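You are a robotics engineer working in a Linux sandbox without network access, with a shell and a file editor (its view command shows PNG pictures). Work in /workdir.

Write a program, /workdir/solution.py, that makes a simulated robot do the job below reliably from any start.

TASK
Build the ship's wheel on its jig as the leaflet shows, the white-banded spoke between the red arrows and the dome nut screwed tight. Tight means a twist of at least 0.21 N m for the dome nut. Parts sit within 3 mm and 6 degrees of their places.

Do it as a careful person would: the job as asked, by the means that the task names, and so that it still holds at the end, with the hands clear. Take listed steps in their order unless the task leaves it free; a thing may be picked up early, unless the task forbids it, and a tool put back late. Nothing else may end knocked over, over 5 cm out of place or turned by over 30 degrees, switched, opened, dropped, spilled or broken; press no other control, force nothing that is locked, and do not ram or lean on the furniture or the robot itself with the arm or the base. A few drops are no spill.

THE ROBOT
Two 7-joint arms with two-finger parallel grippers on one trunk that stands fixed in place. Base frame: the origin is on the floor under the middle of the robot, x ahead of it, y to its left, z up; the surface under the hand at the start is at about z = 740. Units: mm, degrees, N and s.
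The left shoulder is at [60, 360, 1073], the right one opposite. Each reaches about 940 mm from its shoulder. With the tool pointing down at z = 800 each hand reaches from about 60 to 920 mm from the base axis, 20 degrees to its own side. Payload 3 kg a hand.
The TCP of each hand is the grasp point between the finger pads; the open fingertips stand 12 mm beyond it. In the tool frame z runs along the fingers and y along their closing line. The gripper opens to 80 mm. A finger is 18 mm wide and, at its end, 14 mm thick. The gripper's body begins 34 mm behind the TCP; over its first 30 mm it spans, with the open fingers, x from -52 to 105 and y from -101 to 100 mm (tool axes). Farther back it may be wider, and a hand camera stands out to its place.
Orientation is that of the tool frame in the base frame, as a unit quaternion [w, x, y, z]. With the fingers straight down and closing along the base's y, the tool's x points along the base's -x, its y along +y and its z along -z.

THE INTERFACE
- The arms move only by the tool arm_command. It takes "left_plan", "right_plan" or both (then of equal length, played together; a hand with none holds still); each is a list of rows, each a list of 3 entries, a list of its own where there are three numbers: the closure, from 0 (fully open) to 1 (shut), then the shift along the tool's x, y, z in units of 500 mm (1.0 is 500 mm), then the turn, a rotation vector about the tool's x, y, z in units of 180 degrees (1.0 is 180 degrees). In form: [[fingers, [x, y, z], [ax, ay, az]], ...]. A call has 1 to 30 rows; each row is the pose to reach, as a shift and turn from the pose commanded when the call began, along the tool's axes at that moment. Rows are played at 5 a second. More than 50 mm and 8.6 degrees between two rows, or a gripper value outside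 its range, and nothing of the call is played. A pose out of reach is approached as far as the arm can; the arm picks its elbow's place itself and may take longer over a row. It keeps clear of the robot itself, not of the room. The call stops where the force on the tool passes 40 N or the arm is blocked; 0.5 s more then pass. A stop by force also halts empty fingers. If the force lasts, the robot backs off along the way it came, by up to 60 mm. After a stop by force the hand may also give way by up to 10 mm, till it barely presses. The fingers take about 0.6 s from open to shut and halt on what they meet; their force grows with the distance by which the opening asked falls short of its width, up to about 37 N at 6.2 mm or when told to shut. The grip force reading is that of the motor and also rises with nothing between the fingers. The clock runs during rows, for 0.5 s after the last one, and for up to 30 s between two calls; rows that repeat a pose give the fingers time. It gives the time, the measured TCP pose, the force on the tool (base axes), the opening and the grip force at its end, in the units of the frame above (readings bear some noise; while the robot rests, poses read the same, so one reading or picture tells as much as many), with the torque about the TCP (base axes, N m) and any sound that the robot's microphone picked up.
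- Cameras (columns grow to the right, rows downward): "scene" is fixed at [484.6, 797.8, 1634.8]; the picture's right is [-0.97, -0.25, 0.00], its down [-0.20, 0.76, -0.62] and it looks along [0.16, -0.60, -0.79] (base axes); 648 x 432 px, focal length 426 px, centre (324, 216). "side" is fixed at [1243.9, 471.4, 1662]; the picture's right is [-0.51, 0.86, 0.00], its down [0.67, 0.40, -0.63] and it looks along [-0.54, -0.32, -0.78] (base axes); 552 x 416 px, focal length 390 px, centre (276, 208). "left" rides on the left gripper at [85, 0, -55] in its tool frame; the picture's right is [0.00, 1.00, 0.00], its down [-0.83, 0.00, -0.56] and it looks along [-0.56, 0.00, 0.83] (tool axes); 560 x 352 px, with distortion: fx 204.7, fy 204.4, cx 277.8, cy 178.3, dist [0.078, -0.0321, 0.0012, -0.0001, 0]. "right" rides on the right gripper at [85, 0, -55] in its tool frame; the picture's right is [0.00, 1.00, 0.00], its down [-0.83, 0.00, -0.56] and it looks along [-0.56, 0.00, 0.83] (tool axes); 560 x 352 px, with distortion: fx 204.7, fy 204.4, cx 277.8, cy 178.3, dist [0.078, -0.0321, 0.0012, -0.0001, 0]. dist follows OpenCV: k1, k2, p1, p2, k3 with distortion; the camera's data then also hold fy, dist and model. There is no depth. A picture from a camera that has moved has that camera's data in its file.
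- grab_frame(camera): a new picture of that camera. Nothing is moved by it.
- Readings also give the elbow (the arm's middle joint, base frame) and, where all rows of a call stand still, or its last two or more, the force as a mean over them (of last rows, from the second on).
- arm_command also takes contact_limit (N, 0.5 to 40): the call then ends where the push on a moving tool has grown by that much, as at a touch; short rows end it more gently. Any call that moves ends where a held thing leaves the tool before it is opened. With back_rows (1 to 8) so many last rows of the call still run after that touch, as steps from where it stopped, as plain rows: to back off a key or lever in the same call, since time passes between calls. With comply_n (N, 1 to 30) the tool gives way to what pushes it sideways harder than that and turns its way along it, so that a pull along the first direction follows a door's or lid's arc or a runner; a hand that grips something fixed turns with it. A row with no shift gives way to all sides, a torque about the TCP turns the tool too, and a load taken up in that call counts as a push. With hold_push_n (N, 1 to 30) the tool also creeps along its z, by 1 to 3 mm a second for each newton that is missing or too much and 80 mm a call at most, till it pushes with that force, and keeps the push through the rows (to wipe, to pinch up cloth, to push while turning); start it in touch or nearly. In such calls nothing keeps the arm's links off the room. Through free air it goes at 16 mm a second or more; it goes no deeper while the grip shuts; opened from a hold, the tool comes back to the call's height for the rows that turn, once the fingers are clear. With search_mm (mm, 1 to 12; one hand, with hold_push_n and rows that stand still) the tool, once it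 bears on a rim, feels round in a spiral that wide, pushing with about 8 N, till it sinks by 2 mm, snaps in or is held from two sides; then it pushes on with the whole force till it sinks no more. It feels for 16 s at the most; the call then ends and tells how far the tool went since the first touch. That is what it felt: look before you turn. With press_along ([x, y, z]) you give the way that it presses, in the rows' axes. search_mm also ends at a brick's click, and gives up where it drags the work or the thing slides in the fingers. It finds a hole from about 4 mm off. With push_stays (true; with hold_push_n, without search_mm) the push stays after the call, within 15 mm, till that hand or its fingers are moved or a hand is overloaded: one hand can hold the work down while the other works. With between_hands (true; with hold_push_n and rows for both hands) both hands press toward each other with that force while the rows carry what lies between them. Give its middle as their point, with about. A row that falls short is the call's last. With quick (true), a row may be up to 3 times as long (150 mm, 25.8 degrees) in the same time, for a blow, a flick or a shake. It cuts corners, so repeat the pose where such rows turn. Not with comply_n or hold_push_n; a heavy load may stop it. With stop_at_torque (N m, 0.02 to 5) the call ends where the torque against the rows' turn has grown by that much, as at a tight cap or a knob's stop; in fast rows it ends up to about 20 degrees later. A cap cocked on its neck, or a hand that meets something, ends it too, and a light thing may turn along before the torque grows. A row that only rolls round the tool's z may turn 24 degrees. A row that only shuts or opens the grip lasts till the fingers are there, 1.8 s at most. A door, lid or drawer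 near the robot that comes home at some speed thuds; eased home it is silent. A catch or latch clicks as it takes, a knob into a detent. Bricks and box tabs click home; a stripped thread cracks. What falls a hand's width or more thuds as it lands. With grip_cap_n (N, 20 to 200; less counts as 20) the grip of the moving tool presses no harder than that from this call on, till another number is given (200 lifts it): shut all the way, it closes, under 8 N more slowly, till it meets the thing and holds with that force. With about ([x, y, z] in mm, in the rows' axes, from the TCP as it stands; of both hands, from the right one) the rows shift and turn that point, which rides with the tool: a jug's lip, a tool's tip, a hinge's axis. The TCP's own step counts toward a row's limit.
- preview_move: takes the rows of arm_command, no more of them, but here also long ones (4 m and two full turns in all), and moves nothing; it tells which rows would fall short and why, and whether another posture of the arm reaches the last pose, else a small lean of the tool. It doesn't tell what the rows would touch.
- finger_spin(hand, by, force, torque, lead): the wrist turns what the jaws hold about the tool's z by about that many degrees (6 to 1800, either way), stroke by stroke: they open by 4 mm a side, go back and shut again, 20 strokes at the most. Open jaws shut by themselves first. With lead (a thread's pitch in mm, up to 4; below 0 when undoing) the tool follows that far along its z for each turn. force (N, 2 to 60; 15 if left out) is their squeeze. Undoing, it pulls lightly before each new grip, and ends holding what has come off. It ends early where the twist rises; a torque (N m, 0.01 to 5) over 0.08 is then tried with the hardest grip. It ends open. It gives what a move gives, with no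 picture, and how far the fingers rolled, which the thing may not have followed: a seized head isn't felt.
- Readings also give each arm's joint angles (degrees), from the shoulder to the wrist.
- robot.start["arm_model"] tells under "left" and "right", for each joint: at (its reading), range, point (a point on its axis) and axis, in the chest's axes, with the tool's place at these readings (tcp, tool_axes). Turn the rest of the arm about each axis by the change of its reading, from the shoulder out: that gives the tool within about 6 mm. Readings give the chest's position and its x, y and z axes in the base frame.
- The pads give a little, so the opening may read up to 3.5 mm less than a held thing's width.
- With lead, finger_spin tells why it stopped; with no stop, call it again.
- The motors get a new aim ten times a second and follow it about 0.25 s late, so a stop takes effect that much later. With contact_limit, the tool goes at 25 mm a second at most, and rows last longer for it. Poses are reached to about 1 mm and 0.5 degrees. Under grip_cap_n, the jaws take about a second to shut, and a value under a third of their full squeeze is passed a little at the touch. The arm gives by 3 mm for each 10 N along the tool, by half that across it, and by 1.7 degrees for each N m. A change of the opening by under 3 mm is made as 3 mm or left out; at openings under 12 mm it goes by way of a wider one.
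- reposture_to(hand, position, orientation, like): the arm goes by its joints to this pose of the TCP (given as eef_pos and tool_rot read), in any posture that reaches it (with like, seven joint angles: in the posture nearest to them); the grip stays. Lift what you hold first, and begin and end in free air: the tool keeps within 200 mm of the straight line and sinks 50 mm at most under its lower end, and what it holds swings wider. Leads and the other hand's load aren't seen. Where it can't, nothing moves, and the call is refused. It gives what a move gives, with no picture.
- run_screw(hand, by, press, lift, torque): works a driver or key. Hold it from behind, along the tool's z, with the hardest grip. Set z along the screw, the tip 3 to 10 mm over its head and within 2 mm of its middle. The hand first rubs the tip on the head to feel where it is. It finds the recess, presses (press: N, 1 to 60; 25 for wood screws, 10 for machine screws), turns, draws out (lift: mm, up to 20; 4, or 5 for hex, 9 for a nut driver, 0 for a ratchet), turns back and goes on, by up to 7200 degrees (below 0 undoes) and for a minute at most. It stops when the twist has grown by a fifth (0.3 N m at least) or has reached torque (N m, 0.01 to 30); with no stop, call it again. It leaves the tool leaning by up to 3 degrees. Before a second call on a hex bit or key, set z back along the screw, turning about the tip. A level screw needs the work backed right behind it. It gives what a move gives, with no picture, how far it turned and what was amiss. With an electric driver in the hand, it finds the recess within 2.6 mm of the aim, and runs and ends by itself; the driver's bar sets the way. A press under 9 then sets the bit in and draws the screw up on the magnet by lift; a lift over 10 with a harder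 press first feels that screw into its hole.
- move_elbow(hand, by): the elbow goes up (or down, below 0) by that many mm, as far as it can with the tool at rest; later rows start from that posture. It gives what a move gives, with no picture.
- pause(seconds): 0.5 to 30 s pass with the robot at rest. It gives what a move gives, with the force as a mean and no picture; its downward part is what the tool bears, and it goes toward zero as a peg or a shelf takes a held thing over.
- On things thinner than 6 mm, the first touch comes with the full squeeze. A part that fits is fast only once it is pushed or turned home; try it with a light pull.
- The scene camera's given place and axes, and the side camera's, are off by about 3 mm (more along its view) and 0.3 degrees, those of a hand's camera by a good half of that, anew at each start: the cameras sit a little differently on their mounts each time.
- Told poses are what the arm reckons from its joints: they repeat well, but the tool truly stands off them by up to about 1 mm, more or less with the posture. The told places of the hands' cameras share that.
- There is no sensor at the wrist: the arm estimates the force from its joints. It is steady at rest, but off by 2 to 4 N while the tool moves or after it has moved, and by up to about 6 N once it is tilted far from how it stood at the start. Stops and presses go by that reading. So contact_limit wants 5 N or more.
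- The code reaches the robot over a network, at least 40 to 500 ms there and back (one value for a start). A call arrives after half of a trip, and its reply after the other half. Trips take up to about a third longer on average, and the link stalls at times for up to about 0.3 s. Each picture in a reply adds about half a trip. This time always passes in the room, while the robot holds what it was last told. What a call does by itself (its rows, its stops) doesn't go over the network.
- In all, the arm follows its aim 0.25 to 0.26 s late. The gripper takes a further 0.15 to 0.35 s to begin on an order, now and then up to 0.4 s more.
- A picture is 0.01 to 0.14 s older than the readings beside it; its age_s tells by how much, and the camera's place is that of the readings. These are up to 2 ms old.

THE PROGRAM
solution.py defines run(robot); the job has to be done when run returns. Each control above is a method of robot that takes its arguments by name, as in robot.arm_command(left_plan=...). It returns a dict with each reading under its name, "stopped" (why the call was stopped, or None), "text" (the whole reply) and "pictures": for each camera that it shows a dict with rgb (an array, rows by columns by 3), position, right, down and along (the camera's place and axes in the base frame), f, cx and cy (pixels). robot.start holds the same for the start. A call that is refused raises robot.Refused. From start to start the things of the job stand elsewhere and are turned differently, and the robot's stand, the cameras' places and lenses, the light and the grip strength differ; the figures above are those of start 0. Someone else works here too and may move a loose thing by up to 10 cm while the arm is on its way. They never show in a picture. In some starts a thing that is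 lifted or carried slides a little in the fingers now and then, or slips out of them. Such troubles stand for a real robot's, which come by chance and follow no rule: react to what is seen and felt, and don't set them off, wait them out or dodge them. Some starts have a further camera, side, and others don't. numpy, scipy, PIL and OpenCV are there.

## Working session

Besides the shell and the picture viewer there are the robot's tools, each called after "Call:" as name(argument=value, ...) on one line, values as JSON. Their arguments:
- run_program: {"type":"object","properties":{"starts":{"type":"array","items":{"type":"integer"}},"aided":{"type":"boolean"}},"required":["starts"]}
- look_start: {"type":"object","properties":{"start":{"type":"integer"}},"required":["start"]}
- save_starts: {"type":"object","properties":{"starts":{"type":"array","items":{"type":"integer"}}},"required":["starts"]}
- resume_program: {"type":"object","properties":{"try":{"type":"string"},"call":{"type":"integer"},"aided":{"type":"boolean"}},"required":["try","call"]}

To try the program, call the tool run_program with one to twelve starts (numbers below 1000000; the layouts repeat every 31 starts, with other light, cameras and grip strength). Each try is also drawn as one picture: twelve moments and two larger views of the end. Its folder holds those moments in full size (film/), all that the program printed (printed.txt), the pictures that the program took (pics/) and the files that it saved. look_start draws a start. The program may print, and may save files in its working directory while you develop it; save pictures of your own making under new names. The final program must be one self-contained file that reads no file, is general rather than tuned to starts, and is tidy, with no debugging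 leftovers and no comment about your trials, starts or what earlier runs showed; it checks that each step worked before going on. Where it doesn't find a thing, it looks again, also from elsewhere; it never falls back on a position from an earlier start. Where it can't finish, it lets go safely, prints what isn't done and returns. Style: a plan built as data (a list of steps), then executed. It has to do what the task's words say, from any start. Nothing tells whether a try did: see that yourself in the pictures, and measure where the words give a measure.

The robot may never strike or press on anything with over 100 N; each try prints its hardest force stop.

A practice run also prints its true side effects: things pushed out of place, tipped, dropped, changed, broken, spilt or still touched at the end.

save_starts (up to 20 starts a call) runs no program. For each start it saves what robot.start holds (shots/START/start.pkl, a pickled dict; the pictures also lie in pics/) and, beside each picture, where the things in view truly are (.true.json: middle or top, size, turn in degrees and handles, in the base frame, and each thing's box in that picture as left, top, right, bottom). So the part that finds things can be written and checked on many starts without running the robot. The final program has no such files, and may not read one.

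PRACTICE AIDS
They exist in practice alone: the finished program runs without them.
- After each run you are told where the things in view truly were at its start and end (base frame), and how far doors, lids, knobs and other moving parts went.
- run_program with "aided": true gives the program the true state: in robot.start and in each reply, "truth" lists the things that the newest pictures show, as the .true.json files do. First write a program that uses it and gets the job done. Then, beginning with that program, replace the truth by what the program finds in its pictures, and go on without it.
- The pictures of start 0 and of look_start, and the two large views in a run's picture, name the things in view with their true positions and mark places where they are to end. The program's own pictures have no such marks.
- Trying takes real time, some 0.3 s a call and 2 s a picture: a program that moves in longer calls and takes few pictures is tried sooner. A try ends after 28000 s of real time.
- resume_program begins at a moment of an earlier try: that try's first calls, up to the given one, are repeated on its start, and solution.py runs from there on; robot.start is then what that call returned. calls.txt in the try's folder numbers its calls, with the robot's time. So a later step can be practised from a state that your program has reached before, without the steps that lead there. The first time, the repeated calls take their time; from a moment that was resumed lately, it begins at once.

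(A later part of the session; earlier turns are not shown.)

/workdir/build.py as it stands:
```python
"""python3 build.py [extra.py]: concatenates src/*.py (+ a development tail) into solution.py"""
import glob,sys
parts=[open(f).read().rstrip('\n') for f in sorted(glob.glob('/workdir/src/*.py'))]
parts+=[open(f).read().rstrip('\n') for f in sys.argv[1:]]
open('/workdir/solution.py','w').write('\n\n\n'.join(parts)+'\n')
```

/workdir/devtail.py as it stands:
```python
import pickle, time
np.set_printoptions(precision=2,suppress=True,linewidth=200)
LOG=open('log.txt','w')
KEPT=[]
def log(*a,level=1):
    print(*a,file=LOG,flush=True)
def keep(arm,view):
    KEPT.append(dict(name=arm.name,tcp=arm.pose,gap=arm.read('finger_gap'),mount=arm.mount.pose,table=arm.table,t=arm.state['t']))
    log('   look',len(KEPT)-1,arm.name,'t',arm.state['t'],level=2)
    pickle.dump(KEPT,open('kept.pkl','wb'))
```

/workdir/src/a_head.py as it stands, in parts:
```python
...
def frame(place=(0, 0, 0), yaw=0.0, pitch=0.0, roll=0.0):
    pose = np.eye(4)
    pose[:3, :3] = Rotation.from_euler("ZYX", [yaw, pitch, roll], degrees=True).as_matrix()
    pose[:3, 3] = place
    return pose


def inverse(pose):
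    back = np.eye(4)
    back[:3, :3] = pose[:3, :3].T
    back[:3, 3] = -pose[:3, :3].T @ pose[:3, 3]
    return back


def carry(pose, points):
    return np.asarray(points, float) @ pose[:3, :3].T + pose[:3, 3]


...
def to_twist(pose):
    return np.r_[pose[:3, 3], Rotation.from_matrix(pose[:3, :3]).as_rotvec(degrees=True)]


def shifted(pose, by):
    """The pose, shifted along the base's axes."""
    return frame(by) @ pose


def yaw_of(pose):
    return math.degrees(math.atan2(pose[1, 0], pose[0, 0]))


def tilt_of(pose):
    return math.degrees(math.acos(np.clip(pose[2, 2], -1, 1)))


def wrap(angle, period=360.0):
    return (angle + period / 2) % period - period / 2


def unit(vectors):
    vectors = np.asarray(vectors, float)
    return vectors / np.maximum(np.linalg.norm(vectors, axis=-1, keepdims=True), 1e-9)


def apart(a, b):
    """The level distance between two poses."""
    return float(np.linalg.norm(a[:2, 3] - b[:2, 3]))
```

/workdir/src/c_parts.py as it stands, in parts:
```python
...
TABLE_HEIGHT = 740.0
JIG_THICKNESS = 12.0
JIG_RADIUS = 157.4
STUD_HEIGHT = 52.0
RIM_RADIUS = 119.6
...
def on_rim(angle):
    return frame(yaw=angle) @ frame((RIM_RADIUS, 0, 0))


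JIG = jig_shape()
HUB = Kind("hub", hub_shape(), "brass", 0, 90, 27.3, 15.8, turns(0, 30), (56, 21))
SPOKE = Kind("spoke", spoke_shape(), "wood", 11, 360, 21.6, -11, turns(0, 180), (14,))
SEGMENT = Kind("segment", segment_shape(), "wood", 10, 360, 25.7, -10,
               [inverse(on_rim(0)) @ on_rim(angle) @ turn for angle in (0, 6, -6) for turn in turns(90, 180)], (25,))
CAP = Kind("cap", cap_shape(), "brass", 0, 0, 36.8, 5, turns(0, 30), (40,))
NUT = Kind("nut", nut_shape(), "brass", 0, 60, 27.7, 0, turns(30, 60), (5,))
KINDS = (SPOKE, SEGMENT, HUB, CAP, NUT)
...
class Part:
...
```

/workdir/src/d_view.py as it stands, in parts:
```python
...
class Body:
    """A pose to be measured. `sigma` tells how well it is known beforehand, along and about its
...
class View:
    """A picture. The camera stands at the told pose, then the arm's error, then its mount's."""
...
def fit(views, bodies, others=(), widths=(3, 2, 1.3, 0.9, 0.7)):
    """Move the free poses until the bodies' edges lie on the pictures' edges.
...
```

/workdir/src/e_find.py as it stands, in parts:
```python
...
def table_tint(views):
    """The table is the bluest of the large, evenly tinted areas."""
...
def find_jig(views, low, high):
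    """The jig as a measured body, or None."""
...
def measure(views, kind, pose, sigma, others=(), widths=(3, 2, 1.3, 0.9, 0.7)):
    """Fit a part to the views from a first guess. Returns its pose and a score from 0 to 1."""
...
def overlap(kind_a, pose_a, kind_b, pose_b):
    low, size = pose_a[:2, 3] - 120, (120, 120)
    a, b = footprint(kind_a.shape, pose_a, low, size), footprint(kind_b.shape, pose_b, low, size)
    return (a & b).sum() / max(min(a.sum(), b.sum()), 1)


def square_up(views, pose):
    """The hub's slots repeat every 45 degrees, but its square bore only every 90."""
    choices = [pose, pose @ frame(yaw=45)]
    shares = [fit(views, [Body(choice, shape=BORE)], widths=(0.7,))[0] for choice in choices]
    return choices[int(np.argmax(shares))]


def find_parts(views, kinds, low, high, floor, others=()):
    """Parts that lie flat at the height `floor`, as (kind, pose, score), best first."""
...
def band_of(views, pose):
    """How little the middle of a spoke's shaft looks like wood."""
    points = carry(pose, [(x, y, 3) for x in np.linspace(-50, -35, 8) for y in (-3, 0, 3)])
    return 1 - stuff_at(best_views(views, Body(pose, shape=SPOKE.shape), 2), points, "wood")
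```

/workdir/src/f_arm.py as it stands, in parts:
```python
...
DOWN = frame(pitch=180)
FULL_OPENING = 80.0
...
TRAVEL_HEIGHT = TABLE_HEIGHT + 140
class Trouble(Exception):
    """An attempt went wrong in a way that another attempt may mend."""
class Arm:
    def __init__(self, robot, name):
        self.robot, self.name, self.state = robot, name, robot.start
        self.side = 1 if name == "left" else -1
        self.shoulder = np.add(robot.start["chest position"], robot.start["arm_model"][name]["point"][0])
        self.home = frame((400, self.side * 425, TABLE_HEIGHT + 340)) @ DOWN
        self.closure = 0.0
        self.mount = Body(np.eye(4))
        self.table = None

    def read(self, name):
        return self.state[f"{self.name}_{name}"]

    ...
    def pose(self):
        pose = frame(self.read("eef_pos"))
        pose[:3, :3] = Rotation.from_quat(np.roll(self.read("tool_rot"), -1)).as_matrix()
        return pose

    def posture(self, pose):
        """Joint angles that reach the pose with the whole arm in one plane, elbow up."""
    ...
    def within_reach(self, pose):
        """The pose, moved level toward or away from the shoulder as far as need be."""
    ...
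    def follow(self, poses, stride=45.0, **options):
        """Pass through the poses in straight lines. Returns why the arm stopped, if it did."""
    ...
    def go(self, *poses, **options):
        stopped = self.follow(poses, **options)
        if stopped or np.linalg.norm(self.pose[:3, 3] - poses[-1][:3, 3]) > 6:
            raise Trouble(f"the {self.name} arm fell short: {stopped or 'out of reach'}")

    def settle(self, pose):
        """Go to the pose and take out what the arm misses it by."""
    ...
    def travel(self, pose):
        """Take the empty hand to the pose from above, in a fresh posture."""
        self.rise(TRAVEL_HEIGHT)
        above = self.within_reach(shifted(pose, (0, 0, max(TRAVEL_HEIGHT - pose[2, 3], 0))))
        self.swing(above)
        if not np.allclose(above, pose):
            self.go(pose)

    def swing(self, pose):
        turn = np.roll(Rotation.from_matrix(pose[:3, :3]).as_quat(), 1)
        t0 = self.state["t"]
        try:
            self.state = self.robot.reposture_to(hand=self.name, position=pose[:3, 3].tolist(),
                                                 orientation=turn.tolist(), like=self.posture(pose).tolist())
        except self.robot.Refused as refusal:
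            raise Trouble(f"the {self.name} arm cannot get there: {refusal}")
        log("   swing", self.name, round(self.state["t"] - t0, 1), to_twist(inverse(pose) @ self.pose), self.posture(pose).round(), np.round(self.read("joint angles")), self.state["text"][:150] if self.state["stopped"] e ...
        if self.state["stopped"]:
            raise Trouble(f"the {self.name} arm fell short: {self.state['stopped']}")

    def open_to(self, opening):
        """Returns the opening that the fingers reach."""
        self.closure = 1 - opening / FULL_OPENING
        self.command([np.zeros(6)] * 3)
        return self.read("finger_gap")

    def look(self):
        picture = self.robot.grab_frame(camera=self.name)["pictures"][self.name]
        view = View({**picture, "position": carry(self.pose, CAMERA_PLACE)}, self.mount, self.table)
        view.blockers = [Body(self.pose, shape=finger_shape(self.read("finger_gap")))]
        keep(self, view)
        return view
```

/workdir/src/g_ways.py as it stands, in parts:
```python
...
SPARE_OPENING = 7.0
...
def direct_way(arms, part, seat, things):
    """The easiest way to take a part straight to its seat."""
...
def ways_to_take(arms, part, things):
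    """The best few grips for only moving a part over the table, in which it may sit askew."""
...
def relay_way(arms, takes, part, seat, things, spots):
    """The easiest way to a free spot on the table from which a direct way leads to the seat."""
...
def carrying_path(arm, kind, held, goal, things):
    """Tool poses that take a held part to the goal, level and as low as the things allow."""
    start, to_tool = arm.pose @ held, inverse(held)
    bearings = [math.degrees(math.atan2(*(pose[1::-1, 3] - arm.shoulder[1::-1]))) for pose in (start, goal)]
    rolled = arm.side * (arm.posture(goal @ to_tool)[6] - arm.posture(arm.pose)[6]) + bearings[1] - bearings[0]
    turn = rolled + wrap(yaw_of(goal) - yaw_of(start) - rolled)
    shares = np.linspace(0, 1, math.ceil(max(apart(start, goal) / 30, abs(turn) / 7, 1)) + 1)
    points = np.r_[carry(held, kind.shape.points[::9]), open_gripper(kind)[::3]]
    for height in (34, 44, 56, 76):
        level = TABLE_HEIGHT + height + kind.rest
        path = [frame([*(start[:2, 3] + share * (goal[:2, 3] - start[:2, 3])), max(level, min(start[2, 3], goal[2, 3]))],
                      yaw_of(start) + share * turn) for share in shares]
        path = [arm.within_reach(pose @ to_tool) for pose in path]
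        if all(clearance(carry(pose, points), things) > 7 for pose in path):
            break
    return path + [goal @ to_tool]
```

```bash
cd /workdir && python3 - <<'EOF'
s=open('src/f_arm.py').read()
s=s.replace('''        self.table = None
''','''        self.table = None
        self.error = np.eye(4)   # from where the arm reckons its tool to be to where it was seen
        self.held = None         # the pose of the held part in the tool's axes
''')
s=s.replace('''.as_matrix()
        return pose

    def posture''','''.as_matrix()
        return self.error @ pose

    def posture''')
s=s.replace('''        t0 = self.state["t"]
''','''        t0 = self.state["t"]
        self.error = np.eye(4)
''')
s=s.replace('''        picture = self.robot.grab_frame''','''        self.error = np.eye(4)
        picture = self.robot.grab_frame''')
open('src/f_arm.py','w').write(s)
s=open('src/g_ways.py').read()
s=s.replace('''    rolled = arm.side * (arm.posture(goal @ to_tool)[6] - arm.posture(arm.pose)[6]) + bearings[1] - bearings[0]
''','''    wrist = arm.read("joint angles")[6]
    wrist += wrap(arm.posture(arm.pose)[6] - wrist)
    rolled = arm.side * (arm.posture(goal @ to_tool)[6] - wrist) + bearings[1] - bearings[0]
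''')
open('src/g_ways.py','w').write(s)
EOF
cat > src/h_job.py <<'EOF'
# ---------------------------------------------------------------------------------------------
# The job

@dataclass(frozen=True)
class Step:
    kind: Kind
    angle: float = 0.0   # of its seat, anticlockwise from the red arrows
    banded: bool = False

    def __str__(self):
        name = "white-banded spoke" if self.banded else self.kind.name
        return f"{name} at {self.angle:g} degrees" if self.kind.stuff == "wood" else name


PLAN = [
    Step(HUB),
    Step(SPOKE, 0, banded=True),
    *(Step(SPOKE, angle) for angle in (90, 180, 270)),
    *(Step(SPOKE, angle) for angle in (45, 135, 225, 315)),
    *(Step(SEGMENT, angle) for angle in (22.5, 112.5, 202.5, 292.5)),
    *(Step(SEGMENT, angle) for angle in (67.5, 157.5, 247.5, 337.5)),
    Step(CAP),
    Step(NUT),
]

ATTEMPTS = 8
LOOK_HEIGHT = 65.0
SURVEY_HEIGHT = TABLE_HEIGHT + 220
CAP_HEIGHT = 16.5
TOUCH = 7.0

# Views over the table, as (x, y, turn) from the middle of the jig
SURVEY = {"left": [(-60, 400, -100), (-130, 310, 0), (70, 310, 0)],
          "right": [(70, -260, 0), (-130, -220, 0), (-80, -430, 100), (60, -450, 0)]}


class Job:
    def __init__(self, robot):
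        self.robot = robot
        self.arms = [Arm(robot, "left"), Arm(robot, "right")]
        self.jig = None
        self.loose = []
        self.seated = {}
        self.spots = None

    def things(self, but=None):
        return [thing for thing in (self.jig, *self.seated.values(), *self.loose) if thing is not but]

    def use(self, arm):
        """Only one arm is over the table at a time."""
        for other in self.arms:
            if other is not arm and np.linalg.norm((other.pose - other.home)[:3, 3]) > 20:
                other.travel(other.home)

    def view_from(self, arm, place, yaw):
        self.use(arm)
        arm.travel(arm.within_reach(frame(place, yaw) @ DOWN))
        return arm.look()

    # Getting to know the table

    def locate_jig(self):
        fixed = [View(self.robot.grab_frame(camera="scene")["pictures"]["scene"])]
        for arm, place in zip(self.arms * 2, ((450, 100), (450, -100), (450, 300), (450, -300))):
            view = self.view_from(arm, (*place, TABLE_HEIGHT + 280), 0)
            jig = find_jig([view], (200, -600), (1050, 700)) or find_jig([view] + fixed, (200, -600), (1050, 700))
            if jig:
                return frame((*jig.pose[:2, 3], TABLE_HEIGHT + JIG_THICKNESS), yaw_of(jig.pose))
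        raise Trouble("the jig was not found")

    def calibrate(self, arm):
        """Four views round the jig tell how the hand's camera sits on its mount."""
        views = [self.view_from(arm, (*self.jig.pose[:2, 3], TRAVEL_HEIGHT), arm.side * yaw)
                 for yaw in (45, -45, -135, -205)]
        arm.mount.sigma[:] = (2, 2, 2, 0.3, 0.3, 0.3)
        jig = Body(self.jig.pose, (3, 3, 0, 0, 0, 1), JIG)
        share = fit(views, [jig], widths=(4, 3, 2, 1.3, 0.9, 0.7))[0]
        arm.mount.sigma[:] = 0
        log("calibrated", arm.name, to_twist(jig.pose), arm.mount.twist, share)
        if share < 0.5:
            raise Trouble("the jig could not be measured")
        self.jig = Body(jig.pose, shape=JIG)
        return views

    def overview(self, arm):
        x, y = self.jig.pose[:2, 3]
        return [self.view_from(arm, (x + dx, y + dy, SURVEY_HEIGHT), yaw) for dx, dy, yaw in SURVEY[arm.name]]

    def survey(self):
        self.jig = Body(self.locate_jig(), shape=JIG)
        views = []
        for arm in self.arms:
            own = self.calibrate(arm) + self.overview(arm)
            arm.table = table_tint(own)
            for view in own:
                view.table = arm.table
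            views += own
        self.take_stock(views, self.jig.pose[:2, 3] + (-270, -640), self.jig.pose[:2, 3] + (340, 540))
        corners = cv2.convexHull(np.float32([thing.pose[:2, 3] for thing in self.things()]))
        self.spots = np.array([spot for spot in product(range(200, 1000, 20), range(-600, 600, 20))
                               if cv2.pointPolygonTest(corners, spot, False) > 0], float)

    def take_stock(self, views, low, high):
        """Replace what is known of the loose parts in an area by what the views show."""
        found = [Part(kind, pose) for kind, pose, _ in find_parts(views, KINDS, low, high, TABLE_HEIGHT)
                 if apart(pose, self.jig.pose) > JIG_RADIUS]
        for part in found:
            part.banded = part.kind is SPOKE and band_of(views, part.pose) > 0.5
        self.loose = found + [
            part for part in self.loose
            if not np.all((part.pose[:2, 3] > low + 60) & (part.pose[:2, 3] < high - 60))
            and all(overlap(part.kind, part.pose, new.kind, new.pose) < 0.3 for new in found)]
        log("stock", [(p.kind.name[:3] + "K" * p.banded, *p.pose[:2, 3].round().astype(int).tolist()) for p in self.loose])

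    def search_round(self, arm, place):
        """Look anew at the table round a place."""
        views = []
        for dx, dy, yaw in ((-70, -70, 0), (-70, 70, 0), (0, 0, -100 * arm.side)):
            x = min(place[0] + dx, self.jig.pose[0, 3] + 110)
            views.append(self.view_from(arm, (x, max(place[1] + dy, self.jig.pose[1, 3] - 500), SURVEY_HEIGHT), yaw))
        self.take_stock(views, place - 230, place + 230)

    # Seats

    def neighbours(self, step):
        """The seated parts that decide where this one has to go."""
        if step.kind is SEGMENT:
            return [part for turn in (-22.5, 22.5) for other, part in self.seated.items()
                    if other.kind is SPOKE and abs(wrap(other.angle - step.angle - turn)) < 1]
        return [part for other, part in self.seated.items() if other.kind is HUB and step.kind is SPOKE]

    def nominal_seat(self, step):
        if step.kind.stuff == "wood":
            return self.jig.pose @ on_rim(step.angle) @ frame((0, 0, step.kind.rest))
        return self.jig.pose @ frame((0, 0, {HUB: 0, CAP: CAP_HEIGHT, NUT: STUD_HEIGHT}[step.kind]))

    def seat(self, step):
        """The seat as the parts round it really lie."""
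        seat, near = self.nominal_seat(step), self.neighbours(step)
        if step.kind is SPOKE and near:
            hub = near[0].pose
            slot = hub @ frame(yaw=wrap(yaw_of(seat) - yaw_of(hub), 45) * -1 + yaw_of(seat) - yaw_of(hub))
            inner, outer = carry(slot, (31, 0, 0))[:2], carry(seat, (21, 0, 0))[:2]
            x, y = unit(outer - inner)
            return frame((*(outer - 21.3 * np.array((x, y))), seat[2, 3]), math.degrees(math.atan2(y, x)))
        if step.kind is SEGMENT and near:
            first, second = (part.pose[:2, 3] for part in near)
            x, y = second - first
            chord = frame((*(first + second) / 2, seat[2, 3]), math.degrees(math.atan2(-x, y)))
            return chord @ frame((RIM_RADIUS * (1 - math.cos(math.radians(22.5))), 0, 0))
        return seat

    def misfit(self, step, pose):
        """The twist from the step's seat to the pose, less the turns that make no difference."""
        twist = to_twist(inverse(self.nearest(step.kind, self.seat(step), pose)) @ pose)
        return twist

    def nearest(self, kind, seat, pose):
        turn = yaw_of(pose) - yaw_of(seat)
        return seat @ frame(yaw=turn - (wrap(turn, kind.period) if kind.period else 0))

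    # Choosing

    def choose(self, step):
        """The loose part that suits this step best, with an eye on the steps to come."""
        steps = [other for other in PLAN[PLAN.index(step):] if (other.kind, other.banded) == (step.kind, step.banded)]
        parts = [part for part in self.loose if (part.kind, part.banded) == (step.kind, step.banded)]
        if not parts:
            raise Trouble(f"no {step.kind.name} is in sight")
        steps = steps[:len(parts)]
        costs = [[min(direct_way(self.arms, part, self.seat(other), self.things(part) if other is step else []).cost, 80)
                  for part in parts] for other in steps]
        return parts[linear_sum_assignment(costs)[1][0]]

    def way_for(self, step, part, arms):
        things = self.things(part)
        way = direct_way(arms, part, self.seat(step), things)
        if way.cost > 70:
            way = relay_way(self.arms, ways_to_take(arms, part, things), part, self.seat(step), things, self.spots)
        if way.cost == math.inf:
            raise Trouble(f"there is no way to take the {part.kind.name}")
        log(" way", way.arm.name, round(way.cost), "final" if way.final else "relay", part.pose[:2, 3], "tilt", round(180 - tilt_of(way.grip)), way.arm.posture(part.pose @ way.grip).round(), way.arm.posture(way.goal @ way.grip).round())
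        return way

    # Handling

    def inspect(self, part, way):
        """Measure the part and those beside it from just above."""
        arm = way.arm
        self.use(arm)
        arm.travel(arm.within_reach(shifted(part.pose @ way.grip, (0, 0, LOOK_HEIGHT))))
        view = arm.look()
        pose, score = measure([view], part.kind, part.pose, (3, 3, 0.7, 0, 0, 4), self.things(part), (4, 3, 2, 1.3, 0.9, 0.7))
        log(" inspect", to_twist(inverse(part.pose) @ pose), round(score, 2))
        if score < 0.55:
            self.loose.remove(part)
            self.search_round(arm, part.pose[:2, 3])
            raise Trouble(f"the {part.kind.name} is no longer where it was")
        part.pose = square_up([view], pose) if part.kind is HUB else pose

    def pick(self, part, way):
        arm, tool = way.arm, part.pose @ way.grip
        above = shifted(tool, (0, 0, 32))
        if np.linalg.norm(to_twist(inverse(arm.pose) @ tool)[3:]) > 25:
            arm.travel(arm.within_reach(shifted(tool, (0, 0, LOOK_HEIGHT))))
        arm.closure = 1 - (part.kind.width + SPARE_OPENING) / FULL_OPENING
        arm.go(above)
        arm.settle(above)
        stopped = arm.follow([tool], stride=5, contact_limit=10)
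        log(" down", stopped, to_twist(inverse(tool) @ arm.pose), arm.read("force"), arm.read("finger_gap"))
        if stopped:
            raise Trouble(f"the fingers met something beside the {part.kind.name}")
        gap = arm.open_to(0)
        log(" gap", gap, arm.read("grip_force"), arm.read("force"))
        if not -4.5 < gap - part.kind.width < 4.5:
            raise Trouble(f"the fingers missed the {part.kind.name}")
        arm.held = inverse(way.grip)
        self.loose.remove(part)

    def bring(self, arm, part, goal):
        path = carrying_path(arm, part.kind, arm.held, goal, self.things())
        log(" path", len(path), round(path[0][2, 3]))
        arm.go(*path)
        log(" brought", np.round(arm.read("joint angles")), arm.read("finger_gap"))

    def sight(self, arm, step=None, others=()):
        """A picture at the jig, by which the arm's reckoning and the step's seat are corrected."""
        view = arm.look()
        view.told.sigma[:] = (0.7, 0.7, 0.7, 0.1, 0.1, 0.1)
        share = fit([view], [self.jig], [*self.seated.values(), *others], widths=(2, 1.3, 0.9, 0.7))[0]
        view.told.sigma[:] = 0
        arm.error = view.told.pose @ inverse(view.told.prior)
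        log("  sight", round(share, 2), view.told.twist)
        for part in self.neighbours(step) if step else ():
            pose, score = measure([view], part.kind, part.pose, (0.4, 0.4, 0, 0, 0, 0.5),
                                  [*self.things(part), *others], (1.3, 0.9, 0.7))
            log("   neighbour", part.kind.name, to_twist(inverse(part.pose) @ pose)[[0, 1, 5]], round(score, 2))
            if score > 0.5:
                part.pose = pose
        return view

    def measure_held(self, arm, part, step=None):
        view = self.sight(arm, step, [Part(part.kind, arm.pose @ arm.held)])
        pose, score = measure([view], part.kind, arm.pose @ arm.held, (2, 2, 2, 3, 3, 3), self.things(),
                              (4, 3, 2, 1.3, 0.9, 0.7))
        log("  held", to_twist(inverse(arm.pose @ arm.held) @ pose), round(score, 2))
        if score < 0.5:
            raise Trouble(f"the {part.kind.name} cannot be made out in the fingers")
        arm.held = inverse(arm.pose) @ pose

    def lower(self, arm, pose):
        """Lower the held part to the pose. Returns how far above it the part was stopped."""
        stopped = arm.follow([pose @ inverse(arm.held)], stride=2.5, contact_limit=TOUCH)
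        log("  lower", stopped, to_twist(inverse(pose) @ arm.pose @ arm.held), arm.read("force"), arm.read("wrist_torque"))
        return (arm.pose @ arm.held - pose)[2, 3]

    def insert(self, step, part, way):
        arm, kind = way.arm, part.kind
        self.bring(arm, part, shifted(way.goal, (0, 0, kind.stages[0] + 6)))
        for height in kind.stages:
            self.measure_held(arm, part, step)
            goal = self.nearest(kind, self.seat(step), arm.pose @ arm.held)
            arm.settle(shifted(goal, (0, 0, height)) @ inverse(arm.held))
            later = [h + 4 for h in kind.stages if h < height]
            short = self.lower(arm, shifted(goal, (0, 0, later[0] if later else 0 if kind is not NUT else -6)))
        self.measure_held(arm, part)
        log("  bottom", self.misfit(step, arm.pose @ arm.held))
        if kind is NUT:
            return
        if short > 2.5:
            raise Trouble(f"the {kind.name} does not go in")

    def release(self, arm, part):
        part.pose = arm.pose @ arm.held
        arm.open_to(part.kind.width + SPARE_OPENING)
        arm.held = None
        arm.go(arm.within_reach(shifted(arm.pose, (0, 0, LOOK_HEIGHT))))
        arm.open_to(FULL_OPENING)

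    def confirm(self, step, part, arm):
        view = self.sight(arm, step, [part])
        part.pose, score = measure([view], part.kind, part.pose, (1.5, 1.5, 2, 2, 2, 2), self.things())
        log(" confirm", self.misfit(step, part.pose), round(score, 2), "nominal", to_twist(inverse(self.nearest(part.kind, self.nominal_seat(step), part.pose)) @ part.pose))
        self.seated[step] = part

    def do(self, step):
        for _ in range(ATTEMPTS):
            log("STEP", step)
            try:
                part = self.choose(step)
                way = self.way_for(step, part, self.arms)
                self.inspect(part, way)
            except Trouble as trouble:
                log("TROUBLE", trouble)
                continue
            way = self.way_for(step, part, [way.arm])
            self.pick(part, way)
            if not way.final:
                self.bring(way.arm, part, shifted(way.goal, (0, 0, 12)))
                self.measure_held(way.arm, part)
                self.lower(way.arm, way.goal)
                self.release(way.arm, part)
                self.loose.append(part)
                continue
            self.insert(step, part, way)
            if step.kind is NUT:
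                arm = way.arm
                for k in range(8):
                    arm.state = self.robot.finger_spin(hand=arm.name, by=360, force=20, torque=0.3, lead=1.5)
                    log("spin", arm.state["stopped"], [l for l in arm.state["text"].split("\n") if not l.startswith(("left_", "right_", "chest"))], arm.pose[:3, 3], arm.read("finger_gap"), arm.read("joint angles"), arm.read("force"))
                    arm.look()
            self.release(way.arm, part)
            self.confirm(step, part, way.arm)
            return


def run(robot):
    job = Job(robot)
    try:
        job.survey()
        for step in PLAN:
            job.do(step)
    except Trouble as trouble:
        log("GIVE UP", trouble)
        print(trouble)
        return
    for arm in job.arms:
        arm.travel(arm.home)
EOF
python3 build.py devtail.py && python3 -c "import solution" && rm log.txt
```

```text
(no output)
```

Call:
run_program(starts=[2])

```text
start 2: the program ran to its end; ended at 137 s after 83 calls; force stops 0; side effects: wheel spoke is still touched; picture: runs/011_start2/film.png
truly, at the start (base frame, mm): wheel hub middle [757.0, -158.0, 758.0], turned 10.0 degrees; wheel spoke middle [681.0, 399.0, 751.0], turned 85.0 degrees; rim segment middle [459.0, -160.0, 750.0], turned -9.0 degrees; wheel spoke middle [543.0, 386.0, 751.0], turned -90.0 degrees; rim segment middle [441.0, -267.0, 750.0], turned -11.0 degrees; king spoke middle [587.0, 396.0, 751.0], turned 90.0 degrees; rim segment middle [529.0, -159.0, 750.0], turned 2.0 degrees; wheel spoke middle [857.0, 340.0, 751.0], turned 125.0 degrees; rim segment middle [504.0, -316.0, 750.0], turned 11.0 degrees; wheel spoke middle [446.0, 287.0, 751.0], turned -84.0 degrees;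 rim segment middle [588.0, -171.0, 750.0], turned -2.0 degrees; wheel spoke middle [634.0, 386.0, 751.0], turned -90.0 degrees; rim segment middle [589.0, -343.0, 750.0], turned 5.0 degrees; wheel spoke middle [741.0, 377.0, 751.0], turned -88.0 degrees; rim segment middle [656.0, -204.0, 750.0], turned 20.0 degrees; wheel spoke middle [498.0, 414.0, 751.0], turned 90.0 degrees
truly, at the end (base frame, mm): wheel hub middle [635.0, 70.0, 770.0], turned 0.0 degrees; wheel spoke middle [681.0, 399.0, 751.0], turned 85.0 degrees; rim segment middle [459.0, -160.0, 750.0], turned -9.0 degrees; wheel spoke middle [543.0, 386.0, 751.0], turned -90.0 degrees; rim segment middle [441.0, -267.0, 750.0], turned -11.0 degrees; king spoke middle [739.0, 69.0, 775.0], turned 1.0 degrees; rim segment middle [529.0, -159.0, 750.0], turned 2.0 degrees; wheel spoke middle [857.0, 340.0, 751.0], turned 125.0 degrees; rim segment middle [504.0, -316.0, 750.0], turned 11.0 degrees; wheel spoke middle [446.0, 287.0, 751.0], turned -84.0 degrees; rim segment middle [588.0, -171.0, 750.0], turned -2.0 degrees; wheel spoke middle [634.0, 386.0, 751.0], turned -90.0 degrees; rim segment middle [589.0, -343.0, 750.0], turned 5.0 degrees; wheel spoke middle [741.0, 377.0, 751.0], turned -88.0 degrees; rim segment middle [656.0, -204.0, 750.0], turned 20.0 degrees; wheel spoke middle [498.0, 414.0, 751.0], turned 90.0 degrees
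the spoke does not go in
```

```bash
cd /workdir && ls && wc -l src/*.py && grep -v -E '^(cmd|swing|look)' runs/011_start2/log.txt | head -120
```

```text
build.py
c1.py
c2.py
c3.py
c4.py
c5.py
cal.py
cal_models.py
d1.py
dev.py
devtail.py
dims.pkl
geo.py
h1.py
k1.py
k2.py
k3.py
lay0.pkl
lay1.pkl
lib_dev.py
mont.py
o0.txt
o1.txt
p1.py
p2.py
pics
runs
shots
solution.py
src
start0
t_hand.py
t_survey.py
up.py
v
   77 src/a_head.py
   92 src/b_shape.py
  144 src/c_parts.py
  178 src/d_view.py
  192 src/e_find.py
  139 src/f_arm.py
  139 src/g_ways.py
  328 src/h_job.py
 1289 total
   swing right 1.4 [ 0.1  -0.1  -0.6  -0.11  0.    0.  ] [-11. -37.   0. 152.   0.  65. -11.] [-10. -37.  -0. 152.  -0.  65. -11.] 
   swing left 3.6 [ 0.2   0.4  -0.6   0.34 -0.23 -0.  ] [ 34. -10.   0. 138.   0.  52.  34.] [ 30. -10.   3. 138.   1.  52.  33.] 
   look 0 left t 3.6
   swing left 2.8 [-0.57  0.2  -0.1  -0.24  0.27 -0.13] [ 27.  30.   0. 106.   0.  44.  72.] [ 28.  30.  -1. 106.   1.  44.  71.] 
   look 1 left t 6.4
   swing left 3.5 [-0.16  0.36  0.    0.21 -0.09 -0.23] [ 27.  30.   0. 106.   0.  44. -18.] [ 26.  30.   1. 106.  -0.  44. -18.] 
   look 2 left t 9.9
   swing left 3.6 [-0.35  0.16  0.1   0.11  0.04  0.08] [  27.   30.    0.  106.    0.   44. -108.] [  26.   30.    1.  106.   -1.   44. -108.] 
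   look 3 left t 13.5
   swing left 3.0 [ 0.04 -0.07  0.1   0.11 -0.02  0.29] [  27.   30.    0.  106.    0.   44. -178.] [  24.   30.    3.  106.   -2.   44. -177.] 
   look 4 left t 16.5
calibrated left [634.97  70.08 752.     0.     0.    -0.08] [ 0.63  1.86 -1.91 -0.02  0.1   0.16] 0.8906637062126502
   swing left 3.5 [ 0.35 -0.43  0.2  -0.26 -0.22 -0.02] [ -12.    5.    0.  130.    0.   45. -112.] [ -10.    5.   -2.  130.    1.   45. -113.] 
   look 5 left t 20.0
   swing left 4.0 [-0.43  0.12 -0.1  -0.23 -0.11 -0.23] [ -3.  -8.   0. 146.   0.  42.  -3.] [ -6.  -8.   3. 146.   0.  42.  -3.] 
   look 6 left t 24.0
   swing left 2.6 [-0.33 -0.48  0.2  -0.23  0.11 -0.11] [ -2.  23.   0. 104.   0.  53.  -2.] [ -2.  23.   0. 104.  -0.  53.  -1.] 
   look 7 left t 26.6
   swing left 3.1 [-0.3   0.2   0.2  -0.23 -0.11 -0.11] [-11. -37.   0. 152.   0.  65. -11.] [-10. -37.  -0. 152.  -0.  65. -10.] 
   swing right 31.6 [ 0.41  0.6  -0.6  -0.04 -0.11  0.03] [37. 42.  0. 85.  0. 53. 82.] [37. 42.  0. 84. -0. 53. 82.] 
   look 8 right t 33.0
   swing right 3.5 [ 0.32  0.06 -0.5  -0.11 -0.04 -0.03] [37. 42.  0. 85.  0. 53. -8.] [36. 42.  2. 85. -1. 53. -8.] 
   look 9 right t 36.5
   swing right 3.5 [-0.41 -0.04 -0.1  -0.21  0.09 -0.08] [ 37.  42.   0.  85.   0.  53. -98.] [ 34.  42.   3.  84.  -3.  53. -97.] 
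   look 10 right t 40.0
   swing right 3.1 [-0.16 -0.53 -0.1   0.14 -0.09 -0.07] [  37.   42.    0.   85.    0.   53. -168.] [  34.   42.    3.   85.   -3.   53. -167.] 
   look 11 right t 43.1
calibrated right [635.03  70.35 752.     0.     0.    -0.01] [-0.08 -1.56 -1.45 -0.17  0.19 -0.01] 0.8802378704216056
   swing right 5.9 [-0.17 -0.15  0.1   0.11  0.    0.11] [15. 27.  0. 98.  0. 55. 15.] [16. 27. -2. 98.  1. 55. 14.] 
   look 12 right t 49.0
   swing right 2.6 [-0.07  0.15  0.    0.   -0.23  0.  ] [ 25.  -0.   0. 137.   0.  43.  25.] [ 23.  -0.   3. 137.  -0.  43.  25.] 
   look 13 right t 51.6
   swing right 4.3 [ 0.26  0.58  0.   -0.32 -0.03  0.02] [   0.    0.    0.  136.    0.   43. -100.] [   9.    0.   -9.  136.    0.   44. -100.] 
   look 14 right t 55.9
   swing right 3.8 [-0.27 -0.25  0.7   0.    0.34  0.23] [ -2.  22.   0. 106.   0.  52.  -2.] [ -2.  22.  -0. 106.   0.  53.  -2.] 
   look 15 right t 59.7
stock [('spo', 634, 370), ('spo', 448, 271), ('spo', 543, 370), ('spo', 742, 362), ('spo', 497, 430), ('spoK', 587, 412), ('spo', 682, 415), ('spo', 848, 353), ('seg', 530, -159), ('seg', 590, -170), ('seg', 591, -343), ('seg', 442, -267), ('seg', 658, -203), ('seg', 784, -413), ('seg', 506, -315), ('hub', 757, -157), ('cap', 830, -291), ('seg', 461, -160), ('nut', 442, 19), ('nut', 955, 25)]
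STEP hub
 way right 1 final [ 757.07 -157.46] tilt 0 [ 16.  55.   0.  80.   0.  46. -54.] [ 37.  52.   0.  83.   0.  45. -23.]
   swing right 6.4 [-0.16  0.03  0.8   0.07 -0.09 -0.08] [ 16.  44.   0.  82.   0.  54. -54.] [ 16.  44.   1.  82.  -0.  54. -54.] 
   cmd right 2 {} None
   look 16 right t 67.3
 inspect [ 0.04 -0.17 -1.15  0.    0.    0.03] 0.86
 way right 1 final [ 757.14 -157.63] tilt 0 [ 16.  55.   0.  80.   0.  46. -54.] [ 37.  52.   0.  83.   0.  45. -23.]
   cmd right 2 {} None
   cmd right 2 {} None
   settle [-0.11 -0.24 -0.35  0.07 -0.09  0.11]
   cmd right 2 {} None
   settle [-0.21 -0.21 -0.15  0.07 -0.09 -0.3 ]
   cmd right 2 {} None
   settle [ 0.63  0.34  0.55 -0.26  0.38  0.11]
   cmd right 2 {} None
   settle [-0.42  0.08 -0.85  0.07 -0.09  0.11]
   cmd right 8 {'contact_limit': 10} None
 down None [-0.13  0.3   0.55  0.07 -0.09  0.11] [-0.1, -0.5, -1.4] 34.3
   cmd right 3 {} None
 gap 27.1 28.9 [-0.5, 0.2, -0.7]
 path 11 847
   cmd right 13 {} None
 brought [ 35.  46.   3.  84.  -3.  50. -22.] 27.1
   look 17 right t 82.0
  sight 0.9 [ 0.09  0.44  0.44  0.12 -0.   -0.01]
  held [-0.4  -0.33  0.28 -0.82  0.53 -0.42] 0.87
   cmd right 2 {} None
   settle [ 0.45  0.41 -0.2  -0.24  0.05  0.25]
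   cmd right 2 {} None
   settle [-0.84  0.35  0.53  0.27  0.09  0.24]
   cmd right 2 {} None
   settle [ 0.48 -0.75  0.1  -0.24  0.06 -0.26]
   cmd right 2 {} None
   settle [ 0.48  0.27 -0.4   0.03 -0.18  0.15]
   cmd right 14 {'contact_limit': 7.0} None
  lower None [ 0.84  0.11  0.09  0.1  -0.27 -0.15] [-0.4, 0.0, -6.4] [0.02, 0.02, 0.05]
   look 18 right t 90.9
  sight 0.9 [-0.    0.65  0.1   0.16 -0.01 -0.01]
  held [-0.12  0.13  0.21  0.26 -0.1  -0.02] 0.87
   cmd right 2 {} None
   settle [-0.65  0.48 -0.43 -0.04  0.1  -0.34]
   cmd right 2 {} None
   settle [ 0.34 -0.42  0.46 -0.03  0.1   0.17]
   cmd right 2 {} None
   settle [ 0.44  0.56  0.36 -0.03  0.1   0.17]
   cmd right 2 {} None
   settle [-0.33 -0.38  0.27 -0.14  0.04 -0.4 ]
   cmd right 10 {'contact_limit': 7.0} None
  lower None [ 0.36  0.16  1.34  0.2  -0.16 -0.17] [-0.2, -1.2, -4.4] [0.1, 0.02, -0.15]
   look 19 right t 99.0
  sight 0.86 [-0.01  0.37  0.21  0.12 -0.04  0.03]
  held [ 0.09  0.09 -0.03  0.28 -0.15 -0.  ] 0.86
  bottom [ 0.5   0.19  1.13  0.52 -0.34 -0.21]
   cmd right 3 {} None
   cmd right 3 {} None
   cmd right 3 {} None
   look 20 right t 104.5
  sight 0.9 [-0.01  0.48  0.03  0.09 -0.02 -0.02]
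 confirm [ 0.49  0.05  0.29  0.21 -0.18  0.06] 0.87 nominal [ 0.49  0.05  0.29  0.21 -0.18  0.06]
STEP white-banded spoke at 0 degrees
 way left 3 final [586.81 411.79] tilt 0 [ -6.  32.   0. 129.   0.  19. -95.] [  23.   61.    0.   69.    0.   50. -157.]
   cmd right 2 {} None
   swing right 3.2 [ 0.3  -0.3   0.    0.11 -0.23 -0.  ] [-11. -37.   0. 152.   0.  65. -11.] [-10. -37.  -1. 152.  -0.  65. -10.] 
   swing left 82.7 [-0.19  0.09  0.1  -0.    0.16  0.14] [ -6.  14.   0. 132.   0.  34. -95.] [ -6.  14.   1. 132.  -1.  34. -95.] 
   cmd left 3 {} None
   look 21 left t 113.8
 inspect [-0.16  0.12 -1.24  0.    0.   -0.06] 0.87
 way left 3 final [586.69 411.63] tilt 0 [ -6.  32.   0. 129.   0.  19. -96.] [  23.   61.    0.   69.    0.   50. -157.]
   cmd left 2 {} None
   cmd left 2 {} None
   settle [ 0.37 -0.19 -0.16  0.   -0.16  0.  ]
   cmd left 2 {} None
   settle [-0.43  0.61  0.04  0.41  0.24 -0.08]
   cmd left 2 {} None
   settle [ 0.07 -0.39  0.14  0.   -0.16  0.  ]
   cmd left 2 {} None
   settle [-0.53  0.71  0.14  0.   -0.16  0.  ]
   cmd left 8 {'contact_limit': 10} None
 down None [ 1.07 -0.18  0.04 -0.32  0.32 -0.08] [-0.8, -3.1, 2.1] 29.0
   cmd left 3 {} None
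 gap 21.8 29.1 [-1.2, -2.9, 2.2]
 path 15 831
   cmd left 17 {} None
```

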